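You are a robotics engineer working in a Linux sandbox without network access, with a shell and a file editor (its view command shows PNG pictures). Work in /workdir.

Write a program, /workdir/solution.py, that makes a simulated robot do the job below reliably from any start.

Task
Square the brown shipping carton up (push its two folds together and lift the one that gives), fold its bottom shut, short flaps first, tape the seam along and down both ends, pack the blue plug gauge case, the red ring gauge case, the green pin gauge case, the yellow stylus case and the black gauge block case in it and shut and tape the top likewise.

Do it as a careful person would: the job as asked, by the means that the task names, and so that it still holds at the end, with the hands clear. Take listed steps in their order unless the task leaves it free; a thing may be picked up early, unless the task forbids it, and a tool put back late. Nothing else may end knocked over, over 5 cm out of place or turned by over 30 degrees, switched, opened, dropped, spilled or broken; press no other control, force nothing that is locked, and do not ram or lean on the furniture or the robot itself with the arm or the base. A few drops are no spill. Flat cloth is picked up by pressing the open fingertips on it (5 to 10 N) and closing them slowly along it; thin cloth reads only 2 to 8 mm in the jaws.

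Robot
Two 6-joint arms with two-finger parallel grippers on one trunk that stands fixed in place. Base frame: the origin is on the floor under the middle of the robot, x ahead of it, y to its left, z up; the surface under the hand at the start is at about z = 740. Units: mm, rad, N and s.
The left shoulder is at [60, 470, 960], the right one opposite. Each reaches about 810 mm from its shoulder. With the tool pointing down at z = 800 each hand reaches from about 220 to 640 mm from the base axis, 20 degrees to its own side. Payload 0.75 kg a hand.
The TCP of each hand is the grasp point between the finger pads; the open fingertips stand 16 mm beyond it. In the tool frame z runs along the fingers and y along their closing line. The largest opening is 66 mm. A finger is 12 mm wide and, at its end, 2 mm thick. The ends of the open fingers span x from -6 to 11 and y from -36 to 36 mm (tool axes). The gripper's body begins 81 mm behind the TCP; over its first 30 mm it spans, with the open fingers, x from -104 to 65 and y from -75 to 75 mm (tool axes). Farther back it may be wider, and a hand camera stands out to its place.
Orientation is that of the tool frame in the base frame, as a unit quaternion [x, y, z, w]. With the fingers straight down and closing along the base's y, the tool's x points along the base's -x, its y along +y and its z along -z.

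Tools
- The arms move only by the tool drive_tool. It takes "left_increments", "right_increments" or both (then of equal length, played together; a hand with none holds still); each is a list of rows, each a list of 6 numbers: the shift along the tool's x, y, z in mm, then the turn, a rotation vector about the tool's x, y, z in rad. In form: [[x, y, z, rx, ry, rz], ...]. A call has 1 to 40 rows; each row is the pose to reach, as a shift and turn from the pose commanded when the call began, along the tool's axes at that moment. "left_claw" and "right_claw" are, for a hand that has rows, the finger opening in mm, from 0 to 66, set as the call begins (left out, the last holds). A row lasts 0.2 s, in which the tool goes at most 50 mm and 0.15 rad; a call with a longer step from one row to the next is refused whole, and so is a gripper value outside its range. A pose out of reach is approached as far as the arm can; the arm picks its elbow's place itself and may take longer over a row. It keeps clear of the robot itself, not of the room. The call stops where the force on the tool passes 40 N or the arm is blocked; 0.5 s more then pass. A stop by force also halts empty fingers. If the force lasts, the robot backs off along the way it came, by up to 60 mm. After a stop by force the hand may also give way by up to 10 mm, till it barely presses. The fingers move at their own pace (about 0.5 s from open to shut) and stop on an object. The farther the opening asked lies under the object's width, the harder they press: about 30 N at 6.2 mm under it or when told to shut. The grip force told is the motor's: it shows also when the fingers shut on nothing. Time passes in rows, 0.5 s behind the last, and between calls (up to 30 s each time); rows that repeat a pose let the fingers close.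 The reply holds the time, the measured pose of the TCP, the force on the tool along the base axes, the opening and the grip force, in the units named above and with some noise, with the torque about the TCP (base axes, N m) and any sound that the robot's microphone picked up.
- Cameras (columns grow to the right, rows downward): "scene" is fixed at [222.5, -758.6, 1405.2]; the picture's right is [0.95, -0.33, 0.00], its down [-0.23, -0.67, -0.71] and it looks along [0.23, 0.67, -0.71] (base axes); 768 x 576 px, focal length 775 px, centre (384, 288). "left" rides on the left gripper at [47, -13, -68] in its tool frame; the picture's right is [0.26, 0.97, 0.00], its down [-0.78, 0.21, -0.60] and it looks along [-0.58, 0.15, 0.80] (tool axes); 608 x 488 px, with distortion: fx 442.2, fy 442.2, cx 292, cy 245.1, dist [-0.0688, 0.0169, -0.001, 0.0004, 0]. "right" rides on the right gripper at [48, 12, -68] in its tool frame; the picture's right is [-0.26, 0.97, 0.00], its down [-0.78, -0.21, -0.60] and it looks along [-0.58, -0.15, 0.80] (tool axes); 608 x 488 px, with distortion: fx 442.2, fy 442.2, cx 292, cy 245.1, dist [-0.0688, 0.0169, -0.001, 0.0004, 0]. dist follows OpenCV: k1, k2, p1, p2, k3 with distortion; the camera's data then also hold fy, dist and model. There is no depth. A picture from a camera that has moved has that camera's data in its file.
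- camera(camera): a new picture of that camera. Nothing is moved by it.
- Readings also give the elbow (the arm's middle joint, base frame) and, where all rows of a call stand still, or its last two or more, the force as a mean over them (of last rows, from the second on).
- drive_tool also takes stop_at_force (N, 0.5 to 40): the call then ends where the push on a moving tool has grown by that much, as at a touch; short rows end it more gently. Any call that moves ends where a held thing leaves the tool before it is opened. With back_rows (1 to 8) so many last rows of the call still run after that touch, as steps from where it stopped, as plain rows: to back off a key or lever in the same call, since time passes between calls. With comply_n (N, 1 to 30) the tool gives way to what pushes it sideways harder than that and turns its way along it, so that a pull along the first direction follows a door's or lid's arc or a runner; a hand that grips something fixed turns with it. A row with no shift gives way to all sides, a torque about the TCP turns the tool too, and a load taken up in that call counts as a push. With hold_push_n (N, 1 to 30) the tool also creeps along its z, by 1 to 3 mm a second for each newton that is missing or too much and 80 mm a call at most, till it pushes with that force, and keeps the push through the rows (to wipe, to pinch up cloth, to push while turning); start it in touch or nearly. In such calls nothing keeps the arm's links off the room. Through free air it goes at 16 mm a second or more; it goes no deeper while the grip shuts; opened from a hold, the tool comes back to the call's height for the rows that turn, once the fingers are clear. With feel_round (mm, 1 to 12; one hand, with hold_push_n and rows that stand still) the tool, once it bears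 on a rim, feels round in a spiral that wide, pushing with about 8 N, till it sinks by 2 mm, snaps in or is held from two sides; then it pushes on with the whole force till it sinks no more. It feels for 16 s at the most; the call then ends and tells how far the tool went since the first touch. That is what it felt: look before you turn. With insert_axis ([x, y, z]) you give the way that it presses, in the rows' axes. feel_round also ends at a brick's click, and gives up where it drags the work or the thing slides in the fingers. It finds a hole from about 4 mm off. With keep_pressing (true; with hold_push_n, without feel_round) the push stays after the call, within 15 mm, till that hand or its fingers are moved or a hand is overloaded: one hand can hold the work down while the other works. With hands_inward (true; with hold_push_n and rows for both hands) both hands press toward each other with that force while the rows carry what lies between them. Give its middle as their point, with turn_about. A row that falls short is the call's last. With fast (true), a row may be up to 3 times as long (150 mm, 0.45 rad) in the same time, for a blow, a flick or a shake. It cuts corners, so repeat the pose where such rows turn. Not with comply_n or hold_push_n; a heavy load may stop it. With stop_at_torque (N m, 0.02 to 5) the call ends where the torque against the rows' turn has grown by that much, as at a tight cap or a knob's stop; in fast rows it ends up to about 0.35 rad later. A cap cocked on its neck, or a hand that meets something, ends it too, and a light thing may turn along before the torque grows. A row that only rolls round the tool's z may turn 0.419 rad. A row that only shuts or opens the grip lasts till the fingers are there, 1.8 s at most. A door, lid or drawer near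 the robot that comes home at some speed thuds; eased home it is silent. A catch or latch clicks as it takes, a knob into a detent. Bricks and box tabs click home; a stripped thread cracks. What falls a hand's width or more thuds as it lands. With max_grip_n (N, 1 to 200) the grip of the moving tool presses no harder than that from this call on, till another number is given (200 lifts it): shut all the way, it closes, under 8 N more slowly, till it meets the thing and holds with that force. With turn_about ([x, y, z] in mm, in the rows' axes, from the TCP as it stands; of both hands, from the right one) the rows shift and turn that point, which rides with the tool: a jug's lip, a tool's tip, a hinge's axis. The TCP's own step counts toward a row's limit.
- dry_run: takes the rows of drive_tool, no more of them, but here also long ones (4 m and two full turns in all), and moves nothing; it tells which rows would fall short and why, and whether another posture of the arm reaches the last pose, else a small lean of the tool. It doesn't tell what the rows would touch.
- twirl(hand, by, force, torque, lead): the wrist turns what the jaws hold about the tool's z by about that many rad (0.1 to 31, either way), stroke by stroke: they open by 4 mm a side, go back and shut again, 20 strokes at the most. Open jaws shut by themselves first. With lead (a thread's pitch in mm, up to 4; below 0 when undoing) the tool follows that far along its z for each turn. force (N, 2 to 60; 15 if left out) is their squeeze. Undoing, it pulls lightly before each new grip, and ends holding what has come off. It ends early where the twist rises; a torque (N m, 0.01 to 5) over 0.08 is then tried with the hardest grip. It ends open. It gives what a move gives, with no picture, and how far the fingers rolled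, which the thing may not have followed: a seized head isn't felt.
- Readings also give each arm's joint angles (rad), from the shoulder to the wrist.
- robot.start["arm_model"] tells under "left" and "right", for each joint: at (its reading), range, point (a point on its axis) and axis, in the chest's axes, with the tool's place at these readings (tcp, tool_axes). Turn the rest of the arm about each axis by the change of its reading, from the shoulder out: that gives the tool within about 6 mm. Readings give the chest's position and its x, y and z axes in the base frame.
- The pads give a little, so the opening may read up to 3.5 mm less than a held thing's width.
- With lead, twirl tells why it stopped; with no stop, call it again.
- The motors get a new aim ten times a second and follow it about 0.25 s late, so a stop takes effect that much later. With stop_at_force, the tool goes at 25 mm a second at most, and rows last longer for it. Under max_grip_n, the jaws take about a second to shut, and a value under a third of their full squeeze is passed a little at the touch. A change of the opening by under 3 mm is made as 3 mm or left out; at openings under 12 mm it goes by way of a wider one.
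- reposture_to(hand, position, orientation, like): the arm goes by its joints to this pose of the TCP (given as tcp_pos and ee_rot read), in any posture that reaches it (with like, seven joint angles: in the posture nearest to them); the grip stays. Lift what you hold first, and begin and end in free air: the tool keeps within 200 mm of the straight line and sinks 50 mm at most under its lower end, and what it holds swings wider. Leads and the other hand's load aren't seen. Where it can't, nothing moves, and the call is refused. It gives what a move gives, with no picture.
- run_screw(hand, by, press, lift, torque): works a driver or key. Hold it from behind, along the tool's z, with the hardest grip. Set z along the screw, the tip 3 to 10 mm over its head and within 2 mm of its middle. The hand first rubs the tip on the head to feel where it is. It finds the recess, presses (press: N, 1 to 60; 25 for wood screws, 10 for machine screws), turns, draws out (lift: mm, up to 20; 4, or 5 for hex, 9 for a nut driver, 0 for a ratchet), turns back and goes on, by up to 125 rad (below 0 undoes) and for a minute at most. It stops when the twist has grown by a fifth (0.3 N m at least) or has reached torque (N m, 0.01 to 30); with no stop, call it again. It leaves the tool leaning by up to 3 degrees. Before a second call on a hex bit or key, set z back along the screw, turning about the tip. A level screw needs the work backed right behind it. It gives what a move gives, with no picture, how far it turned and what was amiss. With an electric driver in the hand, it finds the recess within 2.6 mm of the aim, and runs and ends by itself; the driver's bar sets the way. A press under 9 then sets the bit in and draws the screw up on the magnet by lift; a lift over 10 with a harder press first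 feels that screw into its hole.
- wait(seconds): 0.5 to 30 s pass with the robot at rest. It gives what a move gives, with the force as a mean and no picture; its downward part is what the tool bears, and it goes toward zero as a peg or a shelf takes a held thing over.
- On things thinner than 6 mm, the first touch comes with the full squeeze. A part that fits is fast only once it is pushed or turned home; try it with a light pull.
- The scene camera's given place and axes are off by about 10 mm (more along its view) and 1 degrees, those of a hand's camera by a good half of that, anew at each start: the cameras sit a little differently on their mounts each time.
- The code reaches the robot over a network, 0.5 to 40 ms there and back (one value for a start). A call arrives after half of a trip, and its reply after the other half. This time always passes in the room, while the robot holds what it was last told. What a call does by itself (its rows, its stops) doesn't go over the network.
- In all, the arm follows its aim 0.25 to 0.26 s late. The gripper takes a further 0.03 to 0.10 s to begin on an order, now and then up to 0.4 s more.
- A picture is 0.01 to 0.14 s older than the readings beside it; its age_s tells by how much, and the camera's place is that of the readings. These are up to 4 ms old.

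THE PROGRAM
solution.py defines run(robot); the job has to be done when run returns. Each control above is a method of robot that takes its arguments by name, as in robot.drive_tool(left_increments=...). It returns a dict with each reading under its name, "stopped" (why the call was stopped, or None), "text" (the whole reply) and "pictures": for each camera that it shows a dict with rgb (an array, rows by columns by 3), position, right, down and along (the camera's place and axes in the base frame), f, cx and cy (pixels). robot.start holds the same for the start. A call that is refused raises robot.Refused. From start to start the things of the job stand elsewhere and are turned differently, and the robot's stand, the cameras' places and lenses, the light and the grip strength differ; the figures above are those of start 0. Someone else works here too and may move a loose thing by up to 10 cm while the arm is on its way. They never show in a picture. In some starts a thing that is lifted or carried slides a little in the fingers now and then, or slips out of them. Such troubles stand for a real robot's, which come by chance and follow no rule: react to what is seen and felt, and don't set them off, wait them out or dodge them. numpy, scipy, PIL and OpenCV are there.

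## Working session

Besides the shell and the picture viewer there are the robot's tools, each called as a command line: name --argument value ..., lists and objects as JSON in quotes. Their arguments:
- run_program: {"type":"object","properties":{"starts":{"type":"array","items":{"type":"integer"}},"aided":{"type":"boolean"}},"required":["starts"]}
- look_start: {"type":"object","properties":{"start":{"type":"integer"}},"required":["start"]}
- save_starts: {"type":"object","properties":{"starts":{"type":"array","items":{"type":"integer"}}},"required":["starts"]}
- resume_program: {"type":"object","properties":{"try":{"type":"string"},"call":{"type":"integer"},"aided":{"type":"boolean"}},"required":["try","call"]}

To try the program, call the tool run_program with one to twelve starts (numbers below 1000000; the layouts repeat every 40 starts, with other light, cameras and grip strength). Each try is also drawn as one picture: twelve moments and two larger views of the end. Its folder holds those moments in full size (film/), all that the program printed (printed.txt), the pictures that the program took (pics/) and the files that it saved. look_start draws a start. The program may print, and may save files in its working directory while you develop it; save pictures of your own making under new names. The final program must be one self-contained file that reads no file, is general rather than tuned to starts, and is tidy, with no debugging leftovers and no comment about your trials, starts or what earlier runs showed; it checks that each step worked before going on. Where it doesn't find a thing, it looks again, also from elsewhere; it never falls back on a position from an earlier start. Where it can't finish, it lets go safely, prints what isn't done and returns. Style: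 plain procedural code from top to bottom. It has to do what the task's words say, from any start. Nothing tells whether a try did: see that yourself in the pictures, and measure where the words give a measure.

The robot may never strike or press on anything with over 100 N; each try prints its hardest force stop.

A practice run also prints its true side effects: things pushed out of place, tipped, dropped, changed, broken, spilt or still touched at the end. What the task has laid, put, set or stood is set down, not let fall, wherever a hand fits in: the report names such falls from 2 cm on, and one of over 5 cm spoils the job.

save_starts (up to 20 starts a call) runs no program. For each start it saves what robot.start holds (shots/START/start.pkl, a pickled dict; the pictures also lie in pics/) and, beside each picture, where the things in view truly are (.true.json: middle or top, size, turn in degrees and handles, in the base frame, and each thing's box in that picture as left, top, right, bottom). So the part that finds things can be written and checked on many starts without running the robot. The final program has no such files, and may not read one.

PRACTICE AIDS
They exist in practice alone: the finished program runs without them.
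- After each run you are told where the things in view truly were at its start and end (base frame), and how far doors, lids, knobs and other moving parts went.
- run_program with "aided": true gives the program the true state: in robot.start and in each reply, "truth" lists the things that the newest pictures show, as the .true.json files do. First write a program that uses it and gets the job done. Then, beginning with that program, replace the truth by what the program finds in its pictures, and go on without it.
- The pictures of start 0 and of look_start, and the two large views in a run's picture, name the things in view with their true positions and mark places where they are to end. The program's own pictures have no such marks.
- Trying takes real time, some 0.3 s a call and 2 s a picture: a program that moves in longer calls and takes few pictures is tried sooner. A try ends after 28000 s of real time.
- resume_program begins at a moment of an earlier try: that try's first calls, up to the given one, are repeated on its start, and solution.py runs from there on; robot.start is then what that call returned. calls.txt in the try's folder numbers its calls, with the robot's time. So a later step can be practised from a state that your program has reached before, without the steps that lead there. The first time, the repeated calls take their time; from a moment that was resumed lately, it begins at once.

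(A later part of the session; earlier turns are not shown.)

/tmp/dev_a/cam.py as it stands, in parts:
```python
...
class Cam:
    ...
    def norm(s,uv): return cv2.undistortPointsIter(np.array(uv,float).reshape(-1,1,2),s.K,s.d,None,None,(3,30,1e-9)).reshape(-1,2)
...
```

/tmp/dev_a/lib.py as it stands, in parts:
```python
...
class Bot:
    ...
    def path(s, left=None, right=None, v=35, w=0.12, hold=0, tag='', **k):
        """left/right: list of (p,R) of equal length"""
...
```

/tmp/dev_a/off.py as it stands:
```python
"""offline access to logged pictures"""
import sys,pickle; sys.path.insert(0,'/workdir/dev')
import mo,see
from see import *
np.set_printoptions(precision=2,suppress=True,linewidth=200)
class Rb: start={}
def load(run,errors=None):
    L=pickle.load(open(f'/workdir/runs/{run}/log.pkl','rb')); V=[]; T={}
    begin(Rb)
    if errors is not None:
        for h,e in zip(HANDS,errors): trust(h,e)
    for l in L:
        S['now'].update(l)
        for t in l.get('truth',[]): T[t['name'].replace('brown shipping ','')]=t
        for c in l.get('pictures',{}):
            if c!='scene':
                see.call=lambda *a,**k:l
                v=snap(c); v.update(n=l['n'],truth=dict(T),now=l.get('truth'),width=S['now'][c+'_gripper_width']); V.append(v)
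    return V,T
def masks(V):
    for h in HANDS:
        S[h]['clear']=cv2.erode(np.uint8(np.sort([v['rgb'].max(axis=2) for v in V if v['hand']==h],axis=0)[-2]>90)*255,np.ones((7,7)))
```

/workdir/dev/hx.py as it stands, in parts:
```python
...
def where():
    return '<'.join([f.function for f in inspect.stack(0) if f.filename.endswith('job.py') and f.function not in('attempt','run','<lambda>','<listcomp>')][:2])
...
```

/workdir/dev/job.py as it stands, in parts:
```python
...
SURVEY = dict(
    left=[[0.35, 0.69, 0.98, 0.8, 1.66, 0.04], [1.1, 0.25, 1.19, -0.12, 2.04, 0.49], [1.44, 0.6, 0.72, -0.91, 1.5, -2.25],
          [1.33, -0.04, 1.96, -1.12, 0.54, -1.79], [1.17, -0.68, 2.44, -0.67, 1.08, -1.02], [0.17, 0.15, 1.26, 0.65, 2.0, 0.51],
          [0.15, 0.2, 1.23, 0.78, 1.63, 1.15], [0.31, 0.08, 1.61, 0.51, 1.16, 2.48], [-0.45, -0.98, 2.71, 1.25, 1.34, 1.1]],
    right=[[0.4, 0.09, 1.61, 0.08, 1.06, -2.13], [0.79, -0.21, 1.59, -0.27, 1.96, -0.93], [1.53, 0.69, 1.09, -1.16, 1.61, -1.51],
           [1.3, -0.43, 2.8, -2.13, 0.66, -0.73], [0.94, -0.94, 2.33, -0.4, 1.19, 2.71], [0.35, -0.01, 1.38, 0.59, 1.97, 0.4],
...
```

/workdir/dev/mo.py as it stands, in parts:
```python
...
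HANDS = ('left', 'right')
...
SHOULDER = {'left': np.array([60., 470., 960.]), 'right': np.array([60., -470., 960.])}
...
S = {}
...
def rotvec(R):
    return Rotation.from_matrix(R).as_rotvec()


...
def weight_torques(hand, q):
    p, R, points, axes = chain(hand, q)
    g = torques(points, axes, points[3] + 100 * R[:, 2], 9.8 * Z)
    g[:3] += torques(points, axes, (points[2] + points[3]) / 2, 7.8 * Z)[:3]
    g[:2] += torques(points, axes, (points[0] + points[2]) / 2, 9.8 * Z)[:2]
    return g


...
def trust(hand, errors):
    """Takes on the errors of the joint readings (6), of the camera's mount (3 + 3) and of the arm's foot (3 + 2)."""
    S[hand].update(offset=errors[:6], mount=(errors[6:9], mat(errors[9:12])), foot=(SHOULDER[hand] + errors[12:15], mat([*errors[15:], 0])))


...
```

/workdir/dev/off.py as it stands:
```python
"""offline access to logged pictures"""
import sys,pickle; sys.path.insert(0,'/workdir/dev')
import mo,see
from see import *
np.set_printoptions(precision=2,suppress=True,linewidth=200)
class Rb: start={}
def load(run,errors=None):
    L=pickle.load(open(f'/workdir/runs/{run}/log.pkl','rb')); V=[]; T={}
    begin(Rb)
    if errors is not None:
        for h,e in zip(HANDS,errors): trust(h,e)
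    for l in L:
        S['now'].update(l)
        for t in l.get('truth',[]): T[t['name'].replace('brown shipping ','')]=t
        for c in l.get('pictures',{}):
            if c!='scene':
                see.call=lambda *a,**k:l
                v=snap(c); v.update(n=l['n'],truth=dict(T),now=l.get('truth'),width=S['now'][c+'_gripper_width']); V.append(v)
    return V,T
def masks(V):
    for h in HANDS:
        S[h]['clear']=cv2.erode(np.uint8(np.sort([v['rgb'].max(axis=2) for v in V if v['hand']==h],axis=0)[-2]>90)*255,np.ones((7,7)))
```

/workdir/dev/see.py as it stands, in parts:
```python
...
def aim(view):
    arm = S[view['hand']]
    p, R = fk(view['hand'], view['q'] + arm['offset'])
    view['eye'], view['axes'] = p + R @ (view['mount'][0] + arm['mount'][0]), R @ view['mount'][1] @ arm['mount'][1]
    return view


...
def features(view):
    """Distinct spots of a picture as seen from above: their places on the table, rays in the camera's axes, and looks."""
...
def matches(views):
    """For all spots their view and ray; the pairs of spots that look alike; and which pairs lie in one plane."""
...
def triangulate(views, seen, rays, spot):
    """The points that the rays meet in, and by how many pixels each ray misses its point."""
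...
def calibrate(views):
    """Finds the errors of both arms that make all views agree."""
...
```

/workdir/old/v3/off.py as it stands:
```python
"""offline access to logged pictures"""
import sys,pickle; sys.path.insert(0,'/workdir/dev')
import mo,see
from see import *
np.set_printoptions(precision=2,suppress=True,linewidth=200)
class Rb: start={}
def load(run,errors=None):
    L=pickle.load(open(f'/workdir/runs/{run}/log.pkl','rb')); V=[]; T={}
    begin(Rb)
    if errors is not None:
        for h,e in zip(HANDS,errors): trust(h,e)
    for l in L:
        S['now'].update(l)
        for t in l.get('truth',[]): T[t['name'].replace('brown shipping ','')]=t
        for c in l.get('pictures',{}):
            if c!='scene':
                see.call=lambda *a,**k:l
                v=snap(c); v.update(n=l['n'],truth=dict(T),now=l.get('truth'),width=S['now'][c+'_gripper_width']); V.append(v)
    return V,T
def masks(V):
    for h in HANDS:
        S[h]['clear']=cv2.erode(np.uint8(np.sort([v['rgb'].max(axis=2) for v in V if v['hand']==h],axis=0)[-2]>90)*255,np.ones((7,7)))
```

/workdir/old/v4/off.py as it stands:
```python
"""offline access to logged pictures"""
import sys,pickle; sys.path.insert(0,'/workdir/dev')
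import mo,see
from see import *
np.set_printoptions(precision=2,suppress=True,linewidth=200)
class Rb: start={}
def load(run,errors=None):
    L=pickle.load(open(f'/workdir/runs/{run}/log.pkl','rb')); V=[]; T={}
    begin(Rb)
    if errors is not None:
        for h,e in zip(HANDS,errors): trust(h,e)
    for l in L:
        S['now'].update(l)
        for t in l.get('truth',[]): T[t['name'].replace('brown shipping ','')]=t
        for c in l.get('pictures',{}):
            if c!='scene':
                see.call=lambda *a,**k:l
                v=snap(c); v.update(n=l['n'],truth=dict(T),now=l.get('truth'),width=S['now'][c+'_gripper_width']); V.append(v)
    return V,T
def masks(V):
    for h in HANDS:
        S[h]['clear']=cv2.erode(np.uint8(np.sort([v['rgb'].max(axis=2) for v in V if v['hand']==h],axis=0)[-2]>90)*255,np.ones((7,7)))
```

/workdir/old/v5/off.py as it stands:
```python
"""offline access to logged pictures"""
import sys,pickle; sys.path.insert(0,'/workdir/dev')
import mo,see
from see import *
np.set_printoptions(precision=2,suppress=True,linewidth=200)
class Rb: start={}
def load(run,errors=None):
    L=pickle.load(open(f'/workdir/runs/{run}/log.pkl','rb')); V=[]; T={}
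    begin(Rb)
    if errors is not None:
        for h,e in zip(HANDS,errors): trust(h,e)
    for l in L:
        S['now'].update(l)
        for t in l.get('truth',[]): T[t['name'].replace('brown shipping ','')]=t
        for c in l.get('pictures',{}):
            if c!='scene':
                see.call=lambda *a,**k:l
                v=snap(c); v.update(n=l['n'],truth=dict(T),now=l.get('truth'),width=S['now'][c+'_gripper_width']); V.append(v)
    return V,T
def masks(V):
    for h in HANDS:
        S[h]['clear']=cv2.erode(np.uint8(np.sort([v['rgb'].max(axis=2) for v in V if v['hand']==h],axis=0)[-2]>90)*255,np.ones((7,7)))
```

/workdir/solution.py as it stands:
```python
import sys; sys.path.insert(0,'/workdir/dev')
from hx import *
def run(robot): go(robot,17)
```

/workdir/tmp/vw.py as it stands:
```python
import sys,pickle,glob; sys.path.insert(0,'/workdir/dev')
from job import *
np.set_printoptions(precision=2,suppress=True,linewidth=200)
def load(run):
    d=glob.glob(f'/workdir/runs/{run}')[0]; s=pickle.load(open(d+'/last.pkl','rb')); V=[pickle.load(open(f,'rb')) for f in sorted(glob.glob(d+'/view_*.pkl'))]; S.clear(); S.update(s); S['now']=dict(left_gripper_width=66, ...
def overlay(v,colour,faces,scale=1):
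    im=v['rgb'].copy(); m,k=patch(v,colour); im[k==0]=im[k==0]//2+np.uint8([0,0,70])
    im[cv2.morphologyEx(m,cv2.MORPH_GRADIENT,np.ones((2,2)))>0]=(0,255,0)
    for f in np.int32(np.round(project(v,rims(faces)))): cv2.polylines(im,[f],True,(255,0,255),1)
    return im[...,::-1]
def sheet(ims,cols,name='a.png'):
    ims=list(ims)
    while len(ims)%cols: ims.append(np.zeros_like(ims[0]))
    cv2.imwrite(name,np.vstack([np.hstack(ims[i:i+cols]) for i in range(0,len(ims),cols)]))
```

```bash
cd /workdir; sed -n 1,60p tmp/fit3.py | cut -c1-200 | head -60
```

```text
import sys,time; sys.path.insert(0,'/workdir/dev')
from off import *
def fit(V,tr,bp,br,prior=True):
    seen,spot,rays=tr
    sp=np.r_[[.04]*6+[6]*3+[.01]*3,[bp]*3,[br]*2]; x=np.zeros(2*len(sp))
    def setx(x):
        E=x.reshape(2,-1)*sp
        for v in V:
            e=E[HANDS.index(v['hand'])]; aim(v,e); G=mat(np.r_[e[15:17],0]); s=SHOULDER[v['hand']]
            v['eye']=s+G@(v['eye']-s)+e[12:15]; v['axes']=G@v['axes']
        return E
    def res(x,w,on):
        setx(x); P,r=triangulate(V,seen,spot,rays); return np.r_[(r*w[:,None]).ravel(),x*.5,(P[on,2]-740)*.3]
    on=np.zeros(spot.max()+1,bool)
    for s in (30,10,4,2,1,1,1):
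        setx(x); P,r=triangulate(V,seen,spot,rays); e=np.linalg.norm(r,axis=1); m=np.zeros(spot.max()+1); np.maximum.at(m,spot,e)
        w=1/np.sqrt(1+(m[spot]/s)**4)
        x=least_squares(res,x,args=(w,on),max_nfev=3).x
    E=setx(x); P,r=triangulate(V,seen,spot,rays); e=np.linalg.norm(r,axis=1); m=np.zeros(spot.max()+1); np.maximum.at(m,spot,e)
    return E,P,e,m
if __name__=='__main__':
  for run in sys.argv[1:]:
    V,T=load(run); tr=pickle.load(open(f'/workdir/tmp/tr_{run}.pkl','rb'))
    for bp,br in ((1e-6,1e-9),(5,1e-9),(1e-6,.01),(5,.01)):
        E,P,e,m=fit(V,tr,bp,br); ok=m<2
        z=P[ok,2]; zt=z[(z<744)&(z>730)]
        cs=[]
        for k,t in T.items():
            if 'case' in k:
                near=ok&(np.linalg.norm(P[:,:2]-t['centre'][:2],axis=1)<16)
                if near.any(): cs.append(np.median(P[near,2])-t['foot_top_z'][1])
        print(run,bp,br,'med %.3f cost %.3f ok %.2f'%(np.median(e),np.mean(np.minimum(e,1)**2)**.5,ok.mean()),'table',len(zt),np.median(zt).round(1),np.round(cs,1),E[:,12:15].round(1).ravel(),np.degre
```

```bash
cd /workdir/tmp; cat > c3.py <<'E'
from vw import *
import see,time
np.set_printoptions(precision=1)
def show(tag):
    print(tag,' | '.join(f"{np.degrees(S[h]['offset'])} {S[h]['mount'][0]} {np.degrees(rotvec(S[h]['mount'][1]))} {S[h]['foot'][0]-SHOULDER[h]} {np.degrees(rotvec(S[h]['foot'][1]))[:2]}" for h in HANDS),flush=True)
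def resid(views):
    seen,rays,pairs,good=matches([aim(v) for v in views])
    miss=triangulate(views,seen[pairs].ravel(),rays[pairs].reshape(-1,3),np.repeat(np.arange(len(pairs)),2))[1]
    e=np.linalg.norm(miss[::2],axis=1)
    return ' '.join(f"{v['hand'][0]}{v['n']}:{np.median(e[m]):.1f}({m.sum()})" for i,v in enumerate(views) for m in [good&(seen[pairs]==i).any(axis=1)] if m.any())
if __name__=='__main__':
    V=load(sys.argv[1]); show('run')
    print(resid(V[:20]))
    more=[v for v in V[20:] if v['n']<200 and 'measure' not in v['where']]
    print(len(more),resid(V[:20]+more))
    calibrate(V[:20]); show('again')
    t=time.time(); calibrate(V[:20]+more); show('all'); print(time.time()-t); print(resid(V[:20]+more))
E
timeout 550 python3 c3.py 074_start872 | sed 's/  */ /g'
```

```text
run [ 1.4 -0.2 0.3 -6.5 3.6 3.9] [-3.7 3.1 15.5] [-0.6 0. -0.3] [-0.1 -3. -5.7] [ 0.4 -0.5] | [ 0.8 -0.1 0.4 -0.8 0.2 -0.3] [-0.4 -0.8 4.4] [ 0.1 0.4 -0. ] [0.1 3. 1. ] [0. 0.1]
l6:0.2(282) l8:0.4(256) l10:0.3(430) l12:0.1(528) l14:0.4(394) l16:0.2(401) l18:0.2(443) l20:0.2(396) l22:0.3(381) r24:0.2(376) r26:0.1(1510) r28:0.2(335) r30:0.2(544) r33:0.1(1029) r35:0.1(723) r37:0.1(937) r39:0.1(855) r41:0.1(1035) r43:0.1(1202) r45:0.1(569)
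29 l6:0.2(296) l8:0.4(268) l10:0.3(482) l12:0.2(709) l14:0.3(404) l16:0.2(401) l18:0.2(458) l20:0.2(396) l22:0.3(391) r24:0.1(576) r26:0.1(1960) r28:0.2(335) r30:0.2(601) r33:0.1(1374) r35:0.1(1088) r37:0.2(1262) r39:0.1(1243) r41:0.1(1488) r43:0.1(1710) r45:0.1(942) r49:0.1(806) r51:0.1(115) r58:0.1(425) l61:1.3(354) r62:0.1(1613) l78:33.7(596) r79:0.1(104) l88:0.3(155) r89:0.1(377) l92:0.3(162) r93:0.1(423) l103:14.4(36) r104:0.1(595) r108:0.1(573) l125:0.3(147) r126:0.1(466) l129:0.4(202) r130:0.1(586) r141:0.1(505) l151:1.0(50) r152:0.1(186) r154:0.1(76) r156:0.2(59) l175:0.2(75) l177:1.6(62) l195:0.3(86) l197:1.5(60)
again [ 1.4 -0.2 0.2 -6.5 3.6 3.9] [-4.2 2.6 15. ] [-0.5 0.1 -0.3] [-0.1 -3.3 -4.4] [ 0.5 -0.4] | [ 0.7 -0.1 0.4 -0.8 0.2 -0.3] [-0.4 -0.7 4.4] [ 0.1 0.4 -0. ] [0.1 3.3 0.9] [0. 0.]
all [ 0.9 -1.1 0.7 -5.8 3.4 3.7] [-2.9 3. 15.5] [-0.6 0.1 -0.2] [ 0. -2.8 -3.5] [0.2 0.2] | [ 1. -0.1 0.4 -0.8 0.2 -0.3] [-0.4 -0.7 4.7] [ 0.1 0.4 -0. ] [-0. 2.9 0.8] [0. 0.]
24.01496934890747
l6:1.4(288) l8:1.5(272) l10:0.8(467) l12:1.3(657) l14:1.4(383) l16:1.2(374) l18:1.2(462) l20:1.3(429) l22:3.0(389) r24:0.2(482) r26:0.1(1846) r28:0.7(347) r30:0.3(608) r33:0.1(1416) r35:0.1(1040) r37:0.2(1207) r39:0.1(1190) r41:0.1(1322) r43:0.1(1719) r45:0.1(935) r49:0.1(856) r51:0.1(111) r58:0.1(378) l61:4.9(317) r62:0.1(1502) l78:36.0(503) r79:0.1(99) l88:0.2(118) r89:0.1(339) l92:0.2(123) r93:0.1(383) l103:11.3(45) r104:0.1(612) r108:0.1(535) l125:0.2(117) r126:0.1(427) l129:0.3(190) r130:0.1(561) r141:0.1(504) l151:2.6(34) r152:0.1(187) r154:0.1(82) r156:0.2(63) l175:0.2(90) l177:0.7(66) l195:0.3(104) l197:0.8(69)
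```

```bash
cd /workdir/tmp; cat > c4.py <<'E'
"""pose error of each view against the table's spots as the right hand sees them"""
from vw import *
np.set_printoptions(precision=1)
def errors(V,hands='left'):
    base=[v for v in V[:20] if v['hand']=='right']+[v for v in V[:20] if v['hand']=='left'][:0]
    F=[features(aim(v)) for v in base]
    def onplane(v,rays):
        d=rays@v['axes'].T; return v['eye']+d*((TABLE-v['eye'][2])/d[:,2])[:,None]
    P=np.vstack([onplane(v,f[1]) for v,f in zip(base,F)]); L=np.vstack([f[2] for f in F]); src=np.concatenate([[i]*len(f[1]) for i,f in enumerate(F)])
    out=[]
    for v in V:
        if v['hand'] not in hands or v['axes'][2,2]>-0.25: continue
        try: pl,rays,looks=features(aim(v))
        except Exception: continue
        Q=onplane(v,rays); A=[];B=[]
        for i in range(len(base)):
            idx=np.where(src==i)[0]
            for a,b in cv2.BFMatcher().knnMatch(looks,L[idx],k=2):
                if a.distance<0.8*b.distance and np.linalg.norm(Q[a.queryIdx]-P[idx[a.trainIdx]])<30: A.append(a.queryIdx);B.append(idx[a.trainIdx])
        if len(A)<20: continue
        r,X3=rays[A],P[B]
        def res(x):
            d=(X3-v['eye']-x[:3])@(mat(x[3:]/400)@v['axes']); d/=np.linalg.norm(d,axis=1,keepdims=True)
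            return np.r_[np.cross(d,r).ravel()*442,x*0.02]
        x=np.zeros(6)
        for s in (5,2,0.7,0.3): x=least_squares(res,x,loss='cauchy',f_scale=s).x
        e=np.linalg.norm(res(x)[:-6].reshape(-1,3),axis=1); ok=e<0.8
        if ok.sum()>15: out.append((v,x,ok.sum(),X3[ok].std(axis=0)[:2]))
    return out
if __name__=='__main__':
    V=load(sys.argv[1])
    for v,x,n,sp in errors([v for v in V if v['n']<int(sys.argv[2])]): print(v['n'],v['where'][:12],n,sp.round(),'dp',x[:3],'dr',np.degrees(x[3:]/400),'q',v['q'])
E
timeout 550 python3 c4.py 074_start872 230 | sed 's/  */ /g'
```

```text
12 survey 40 [ 68. 170.] dp [-13.9 -5.6 -8.9] dr [ 1.3 -2.8 -0.3] q [ 1.3 -0. 2. -1.1 0.5 -1.8]
61 look<locate 20 [17. 56.] dp [-19.4 3.6 -15.8] dr [ 0. -3.7 -0.3] q [0.8 0.3 1.8 1.7 0.7 0.6]
```

```bash
cd /workdir/tmp; cat > c5.py <<'E'
from vw import *
import time,os
np.set_printoptions(precision=1)
run=sys.argv[1]; V=load(run); V=[v for v in V if v['n']<int(sys.argv[2]) and 'measure' not in v['where'] and (v['hand']=='left' or v['n']<47)]
f=f'/workdir/tmp/m_{run}_{sys.argv[2]}.pkl'
if not os.path.exists(f): pickle.dump(matches([aim(v) for v in V]),open(f,'wb'))
seen,rays,pairs,good0=pickle.load(open(f,'rb'))
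base=np.array([0.04] * 6 + [6.] * 3 + [0.01] * 3 + [3.] * 3 + [0.006] * 2)
x0=np.concatenate([np.r_[S[h]['offset'],S[h]['mount'][0],rotvec(S[h]['mount'][1]),S[h]['foot'][0]-SHOULDER[h],rotvec(S[h]['foot'][1])[:2]]/base for h in HANDS])
for v in V: v['g']=weight_torques(v['hand'],v['q']); v['m0']=v['mount']
mid=np.mean([v['q'] for v in V if v['hand']=='left'],axis=0)
MODELS=dict(none=(0,lambda v,e:0),gain=(6,lambda v,e:0.01*e*(v['q']-mid)),sag=(6,lambda v,e:0.003*e*v['g']),play=(6,lambda v,e:0.005*e*np.tanh(v['g']/0.05)),
  ecc=(12,lambda v,e:0.01*(e[:6]*np.sin(v['q'])+e[6:]*np.cos(v['q']))),focal=(3,None))
def solve(name):
    n,fn=MODELS[name]; x=np.r_[x0,np.zeros(n)]
    def meet(x,s):
        for h,e in zip(HANDS,x[:34].reshape(2,17)*base): trust(h,e)
        W=[aim(dict(v,q=v['q']+(fn(v,x[34:]) if v['hand']=='left' and fn else 0))) for v in V]
        s=list(s)
        if name=='focal':
            isl=np.array([v['hand']=='left' for v in V])[s[0]]; r=s[1].copy(); r[isl,:2]=r[isl,:2]*(1+0.01*x[34])+0.005*x[35:37]*r[isl,2:]; s[1]=r/np.linalg.norm(r,axis=1,keepdims=True)
        return triangulate(W,*s)
    def misses(x):
        points,miss=meet(x,sight); return np.r_[(miss*weight[spot,None]).ravel(),(points[:,2]-level)*pull,x*0.7]
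    allp=(seen[pairs].ravel(), rays[pairs].reshape(-1, 3), np.repeat(np.arange(len(pairs)), 2))
    for scales,th in (((3,2,1.2),3),((1,0.7,0.5),1)):
        good=(np.linalg.norm(meet(x,allp)[1][::2],axis=1)<th)
        spot = connected_components(coo_matrix((np.ones(good.sum()), pairs[good].T), shape=(len(seen),) * 2))[1]
        keep = np.bincount(spot)[spot] >= 3; spot = np.unique(spot[keep], return_inverse=True)[1]; sight = seen[keep], rays[keep], spot
        for scale in scales:
            points,miss=meet(x,sight); worst=np.zeros(len(points)); np.maximum.at(worst,spot,np.linalg.norm(miss,axis=1)); weight=1/np.sqrt(1+(worst/scale)**4)
            off=points[:,2,None]-LEVELS; level=LEVELS[np.abs(off).argmin(axis=1)]; pull=0.25*weight*(np.abs(off).min(axis=1)<1.8)
            x=least_squares(misses,x,max_nfev=3).x
    e=np.linalg.norm(meet(x,allp)[1][::2],axis=1); isl=np.array([v['hand']=='left' for v in V])[seen[pairs]].any(axis=1)
    print(name,'cost %.4f'%np.mean(np.minimum(e[good0&isl],1)**2),'x',x[34:],np.degrees(S['left']['offset']),S['left']['mount'][0],S['left']['foot'][0]-SHOULDER['left'])
    print('    ',' '.join(f"{v['n']}:{np.median(e[m]):.1f}" for i,v in enumerate(V) for m in [good0&(seen[pairs]==i).any(axis=1)] if m.any() and v['hand']=='left'),flush=True)
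for name in sys.argv[3:] or MODELS: solve(name)
E
timeout 570 python3 c5.py 074_start872 300 | sed 's/  */ /g'
```

```text
none cost 0.4162 x [] [ 1.5 0. 0.1 -6.6 3.8 4.1] [-6.1 3. 13.1] [-0.1 -3. -0.6]
 6:0.2 8:0.3 10:0.4 12:0.2 14:0.7 16:0.2 18:0.2 20:0.3 22:0.3 61:0.2 78:29.7 88:0.3 92:0.3 103:15.1 125:0.2 129:0.3 140:7.3 151:0.3 175:0.3 177:2.7 195:0.3 197:2.2 219:9.5 222:0.4 236:9.4 249:0.3 253:0.4 263:8.5 267:2.7 295:2.4
gain cost 0.4123 x [ 0.1 0.1 -0. -0.1 0.2 0.1] [ 1.5 -0.1 0.2 -6.6 3.8 4.1] [-6.1 4.1 12.4] [-0. -3.2 -1.1]
 6:0.2 8:0.5 10:0.2 12:0.2 14:0.7 16:0.2 18:0.2 20:0.2 22:0.3 61:0.2 78:29.8 88:0.3 92:0.3 103:13.8 125:0.2 129:0.3 140:7.6 151:0.5 175:0.3 177:2.4 195:0.3 197:2.0 219:6.4 222:0.3 236:9.4 249:0.4 253:0.4 263:8.8 267:1.0 295:1.3
sag cost 0.4116 x [0.5 0.1 0.8 1.3 0.1 0. ] [ 1.5 0.1 0.6 -6.6 3.8 4.1] [-5.5 2.9 12.4] [-0.1 -3. -1.6]
 6:0.2 8:0.3 10:0.3 12:0.2 14:0.7 16:0.2 18:0.2 20:0.2 22:0.3 61:0.2 78:29.7 88:0.3 92:0.3 103:20.8 125:0.3 129:0.3 140:7.2 151:0.5 175:0.2 177:3.0 195:0.3 197:2.1 219:8.9 222:0.3 236:9.4 249:0.3 253:0.2 263:8.4 267:3.7 295:2.2
play cost 0.3793 x [ 1.7 -1.4 -0. 0.3 -0. 0. ] [ 1.9 -0.8 0.2 -6.6 3.8 4.1] [-5.1 2.4 13. ] [-0.1 -3.3 -3.1]
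 6:0.3 8:0.2 10:0.3 12:0.2 14:0.3 16:0.2 18:0.2 20:0.3 22:0.2 61:0.3 78:29.5 88:0.2 92:0.2 103:21.4 125:0.2 129:0.2 140:6.6 151:0.2 175:0.3 177:2.5 195:0.3 197:2.0 219:5.5 222:0.9 236:9.3 249:0.2 253:0.3 263:8.4 267:4.7 295:0.8
ecc cost 0.3869 x [ 0.7 -0.4 0. -0.1 0.4 0.2 0.9 -0.9 -0.1 0.3 -0.2 0.3] [ 0.9 0.8 -0.2 -6.6 3.7 4.1] [-6.4 3.5 12.5] [-0. -2.8 -1.1]
 6:0.2 8:0.3 10:0.2 12:0.2 14:0.5 16:0.2 18:0.2 20:0.2 22:0.4 61:0.2 78:29.7 88:0.3 92:0.3 103:14.6 125:0.3 129:0.3 140:6.9 151:0.5 175:0.3 177:2.1 195:0.3 197:2.0 219:7.0 222:0.0 236:9.2 249:0.4 253:1.2 263:9.4 267:0.7 295:1.0
focal cost 0.4112 x [-0.1 -1.7 -0.8] [ 1.5 -0.1 0.1 -6.6 3.8 4.2] [-5. 4.5 11.7] [-0.1 -3.3 -1.1]
 6:0.3 8:0.5 10:0.4 12:0.2 14:0.6 16:0.1 18:0.2 20:0.2 22:0.3 61:0.2 78:29.7 88:0.3 92:0.3 103:15.1 125:0.2 129:0.3 140:7.4 151:0.4 175:0.3 177:2.2 195:0.3 197:2.1 219:6.0 222:0.1 236:9.3 249:0.3 253:0.5 263:9.3 267:1.0 295:0.7
```

```bash
cd /workdir/tmp; cat > c6.py <<'E'
from vw import *
import time,os
np.set_printoptions(precision=1)
base=np.array([0.04] * 6 + [6.] * 3 + [0.01] * 3 + [3.] * 3 + [0.006] * 2)
MODELS=dict(none=(0,lambda v,e:0),sag=(6,lambda v,e:0.003*e*v['g']),play=(6,lambda v,e:0.005*e*np.tanh(v['g']/0.05)),dirn=(6,lambda v,e:0.005*e*v['d']))
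def solve(run,name):
    V=load(run)[:20]
    f=f'/workdir/tmp/m_{run}_s.pkl'
    if not os.path.exists(f): pickle.dump(matches([aim(v) for v in V]),open(f,'wb'))
    seen,rays,pairs,good0=pickle.load(open(f,'rb'))
    x0=np.concatenate([np.r_[S[h]['offset'],S[h]['mount'][0],rotvec(S[h]['mount'][1]),S[h]['foot'][0]-SHOULDER[h],rotvec(S[h]['foot'][1])[:2]]/base for h in HANDS])
    for i,v in enumerate(V): v['g']=weight_torques(v['hand'],v['q']); v['d']=np.sign(v['q']-(V[i-1]['q'] if i and V[i-1]['hand']==v['hand'] else SURVEY[v['hand']][-1]))
    n,fn=MODELS[name]; x=np.r_[x0,np.zeros(2*n)]
    def meet(x,s):
        for h,e in zip(HANDS,x[:34].reshape(2,17)*base): trust(h,e)
        return triangulate([aim(dict(v,q=v['q']+fn(v,x[34:].reshape(2,n)[HANDS.index(v['hand'])]))) for v in V],*s)
    def misses(x):
        points,miss=meet(x,sight); return np.r_[(miss*weight[spot,None]).ravel(),(points[:,2]-level)*pull,x*0.7]
    allp=(seen[pairs].ravel(), rays[pairs].reshape(-1, 3), np.repeat(np.arange(len(pairs)), 2))
    for scales,th in (((2,1.2),2),((1,0.7),1)):
        good=(np.linalg.norm(meet(x,allp)[1][::2],axis=1)<th)
        spot = connected_components(coo_matrix((np.ones(good.sum()), pairs[good].T), shape=(len(seen),) * 2))[1]
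        keep = np.bincount(spot)[spot] >= 3; spot = np.unique(spot[keep], return_inverse=True)[1]; sight = seen[keep], rays[keep], spot
        for scale in scales:
            points,miss=meet(x,sight); worst=np.zeros(len(points)); np.maximum.at(worst,spot,np.linalg.norm(miss,axis=1)); weight=1/np.sqrt(1+(worst/scale)**4)
            off=points[:,2,None]-LEVELS; level=LEVELS[np.abs(off).argmin(axis=1)]; pull=0.25*weight*(np.abs(off).min(axis=1)<1.8)
            x=least_squares(misses,x,max_nfev=3).x
    e=np.linalg.norm(meet(x,allp)[1][::2],axis=1); isl=np.array([v['hand']=='left' for v in V])[seen[pairs]].any(axis=1)
    print(run[-3:],name,'%.3f %.3f'%(np.median(e[good0&isl]),np.median(e[good0&~isl])),x[34:].reshape(2,n).tolist() and x[34:],'L',np.degrees(S['left']['offset']),S['left']['mount'][0],S['left']['foot'][0]-SHOULDER['left'],'Rz %.1f %.1f'%(S['right']['mount'][0][2],S['right']['foot'][0][2]-960),flush=True)
for run in sys.argv[1:]:
    for name in MODELS: solve(run,name)
E
(timeout 570 python3 c6.py 074_start872 074_start856 074_start864 > c6a.log &) ; timeout 570 python3 c6.py 070_start247 071_start507 074_start868 > c6b.log; sleep 10; cat c6a.log c6b.log | sed 's/  */ /g'
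```

```text
872 none 0.216 0.090 [] L [ 1.4 -0.2 0.2 -6.5 3.6 3.9] [-4.1 2.6 15. ] [-0.1 -3.4 -4.1] Rz 4.4 0.9
872 sag 0.156 0.066 [ 1.4 0.3 3. 0.3 -1.4 -0. -0.2 0.1 -0. -0.8 -0.6 0. ] L [ 1.4 0.5 2.3 -6.5 3.6 4. ] [-4.1 3.3 13.6] [-0.1 -3.1 -2.1] Rz 4.9 2.1
872 play 0.155 0.068 [ 2. -1.1 -0. 0.4 -0.1 0. -0.9 0.2 -0. -0. 0. 0. ] L [ 2. -0.9 0.2 -6.5 3.8 4. ] [-3.7 3.3 15.3] [-0.1 -2.4 -4.3] Rz 4.7 1.3
872 dirn 0.146 0.065 [-0. 0.2 0.1 0.3 0.1 0.7 -0. -0.1 -0. 0. 0. -0.1] L [ 1.4 -0.3 0.2 -6.4 3.8 4. ] [-2.7 1.6 15.1] [-0.1 -3.4 -6.5] Rz 4.5 1.2
856 none 0.117 0.185 [] L [ 1.2 0.6 -0.6 -3.4 -1. -0.4] [-3.8 -0.8 4.1] [-0.1 -1.3 2.1] Rz -0.6 1.5
856 sag 0.114 0.175 [-2.1 -0.1 -0.2 0.5 0.7 -0. 1. -0.1 0.2 0.3 -0.1 0. ] L [ 1.2 0.5 -0.7 -3.4 -0.9 -0.5] [-3.7 -1. 3.6] [-0.1 -1.4 0.7] Rz -0.6 0.6
856 play 0.091 0.177 [-0.4 0.2 0. -0.3 0. 0. 0.5 0. -0. -0.1 -0.1 0. ] L [ 1.1 0.7 -0.5 -3.4 -1. -0.4] [-4. -0.3 4.2] [-0.1 -0.8 2.3] Rz -0.4 1.7
856 dirn 0.098 0.157 [ 0. -0. -0. -0. -0.1 -0.1 0.1 -0. -0.1 -0.1 -0.1 0. ] L [ 1.3 0.6 -0.6 -3.4 -1. -0.3] [-4.1 -0.3 4.1] [-0.1 -1.1 2. ] Rz -0.7 0.5
864 none 0.150 0.265 [] L [-0.5 0. -0.1 0.6 0.3 0.4] [ 0.7 -2.5 7.2] [ 0.1 0. -0.1] Rz -0.7 1.8
864 sag 0.124 0.246 [ 0. 0. 2.2 1.1 -0.2 0. 0.3 0.1 0.3 -0.8 -0.4 0. ] L [-0.5 0. 1.5 0.6 0.3 0.5] [ 1. -2.8 5.4] [ 0.1 -0.2 -2.3] Rz -0.0 2.6
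864 play 0.144 0.191 [ 0.6 0.5 0. 0.2 -0. -0. 0.3 -0.4 -0. -0.1 0. 0. ] L [-0.5 0.4 -0.3 0.6 0.3 0.6] [ 0.4 -2.8 7.2] [0.1 0.2 0.3] Rz -0.4 0.6
864 dirn 0.135 0.180 [-0.1 0.1 0.1 -0.1 0. 0.1 -0.1 -0.2 -0.1 -0.1 -0. -0.4] L [-0.5 0. -0.2 0.6 0.3 0.3] [ 0.8 -2.9 6.7] [ 0.1 0.2 -0.6] Rz -1.0 2.2
247 none 0.198 0.224 [] L [ 0.6 -0. -0.5 -3.3 4.1 -3. ] [5.2 2.3 0.1] [-0.1 1.7 -3.4] Rz 1.9 0.5
247 sag 0.167 0.207 [-0. 0.2 0.1 -0.2 0.5 0. -0.2 -0. -0.4 -2.3 -0.7 0. ] L [ 0.6 0.4 -0.6 -3.3 4.1 -3.1] [ 5.1 3.1 -0.2] [-0.1 0.9 -1.1] Rz 3.6 1.9
247 play 0.168 0.147 [-0.9 -0.2 0. -0.4 0.1 -0. 0. -0.3 -0. -0.4 -0. 0. ] L [ 0.6 -0.3 -0.3 -3.3 4.1 -3. ] [5.4 3.7 0.5] [-0.1 0.8 -2.3] Rz 2.0 1.1
247 dirn 0.151 0.122 [ 0. 0.1 0.2 0. 0.1 0.2 0. 0. -0.1 -0.2 -0.2 -0.4] L [ 0.6 0. -0.6 -3.4 4.1 -3.1] [ 5.6 2.8 -0.5] [-0.1 0.4 -2.3] Rz 1.1 -1.3
507 none 0.143 0.139 [] L [-2.2 -0.1 -0.1 5.7 0.2 1.4] [-6.9 0.8 8.6] [0.1 3.6 0.7] Rz 3.4 0.1
507 sag 0.138 0.114 [ 0.5 -0. 0.4 0.5 0.5 0. 0.1 0.2 0.4 0.1 -0.3 0. ] L [-2.2 -0.2 0.1 5.7 0.2 1.4] [-6.7 0.6 8. ] [0.1 3.6 0. ] Rz 3.3 1.4
507 play 0.125 0.115 [ 0.4 -0.2 0. 0. 0.1 0. -0. 0.4 -0. 0. 0.2 0. ] L [-2.2 -0.2 -0.1 5.7 0.2 1.4] [-6.6 0.7 8.4] [0.1 3.5 0.2] Rz 2.7 0.3
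507 dirn 0.125 0.118 [ 0. -0.2 -0.2 0. 0. -0.1 -0. -0. -0.1 -0. -0. -0.1] L [-2.2 -0.2 -0.1 5.7 0.1 1.4] [-7.1 0.9 9.1] [0.1 3.6 0.8] Rz 2.6 0.2
868 none 0.106 0.107 [] L [-0.1 0.4 -0.3 2. -1.8 -0. ] [ 10.8 0.8 -12.6] [ 0. 1. -0.6] Rz -0.8 0.4
868 sag 0.100 0.098 [-0.6 0. 0.2 -0.1 -0.7 -0. 0.2 -0. 0.3 0.4 0.2 0. ] L [-0.1 0.4 -0.2 2. -1.8 0.1] [ 10.7 1. -12.5] [ 0. 1. -0.5] Rz -1.2 -0.1
868 play 0.101 0.088 [-0.4 0.1 0. 0. -0.1 0. 0.3 -0.2 0. 0. 0. 0. ] L [-0. 0.4 -0.4 2. -1.8 0. ] [ 10.5 1.4 -12.1] [ 0. 1.2 -0.3] Rz -0.9 -0.2
868 dirn 0.086 0.089 [-0.1 0.2 0.2 -0. -0.1 -0. -0. 0. 0. -0. -0. -0. ] L [-0.1 0.4 -0.4 2. -1.8 -0.2] [ 11.2 0.6 -12.3] [ 0. 1. -0.9] Rz -0.8 0.6
```

```bash
cd /workdir; ls; wc -l dev/*.py; cat build.py
```

```text
build.py
dev
last.sh
old
pics
pr.sh
runs
shots
solution.py
start0
t.sh
tmp
x.sh
y.sh
z.sh
   108 dev/aid.py
    19 dev/cam.py
     6 dev/head.py
   116 dev/hx.py
   836 dev/job.py
    47 dev/kin.py
   141 dev/lib.py
   355 dev/mo.py
    22 dev/off.py
   420 dev/see.py
   327 dev/ways.py
  2397 total
"""joins the development modules into the one file"""
import re,sys
text='\n'.join(open(f'/workdir/dev/{m}.py').read() for m in('mo','see','ways','job'))
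lines=[l for l in text.split('\n') if not re.match(r"\s*(dbg\(|dbg_carton\(|dbg_gun\(|S\['dbg'\] =)",l)]
imports=sorted({l for l in lines if re.match(r'(import|from) ',l) and not l.endswith('import *')},key=lambda l:(l.split()[1]!='contextlib',l.startswith('from'),l))
body='\n'.join(l for l in lines if not re.match(r'(import|from) ',l)).strip('\n')
body=re.sub(r'\n{4,}','\n\n\n',body)
head='''"""Squares up a carton, folds and tapes its bottom, packs five gauge cases, and folds and tapes its top.

The parts, in this order: the arms (model, motion, free ways); seeing (calibration, colours, fitting shapes);
the ways of the hands for each piece of the work and the room they need; the steps of the job.
Lengths are in mm. The figures x of a thing are its place (x, y) on the table and its turn.
"""
'''
out=head+imports[0]+'\n\n'+'\n'.join(imports[1:])+'\n\n'+body+'\n'
assert 'dbg' not in out
open(sys.argv[1] if len(sys.argv)>1 else '/workdir/solution.py','w').write(out); compile(out,'s','exec')
```

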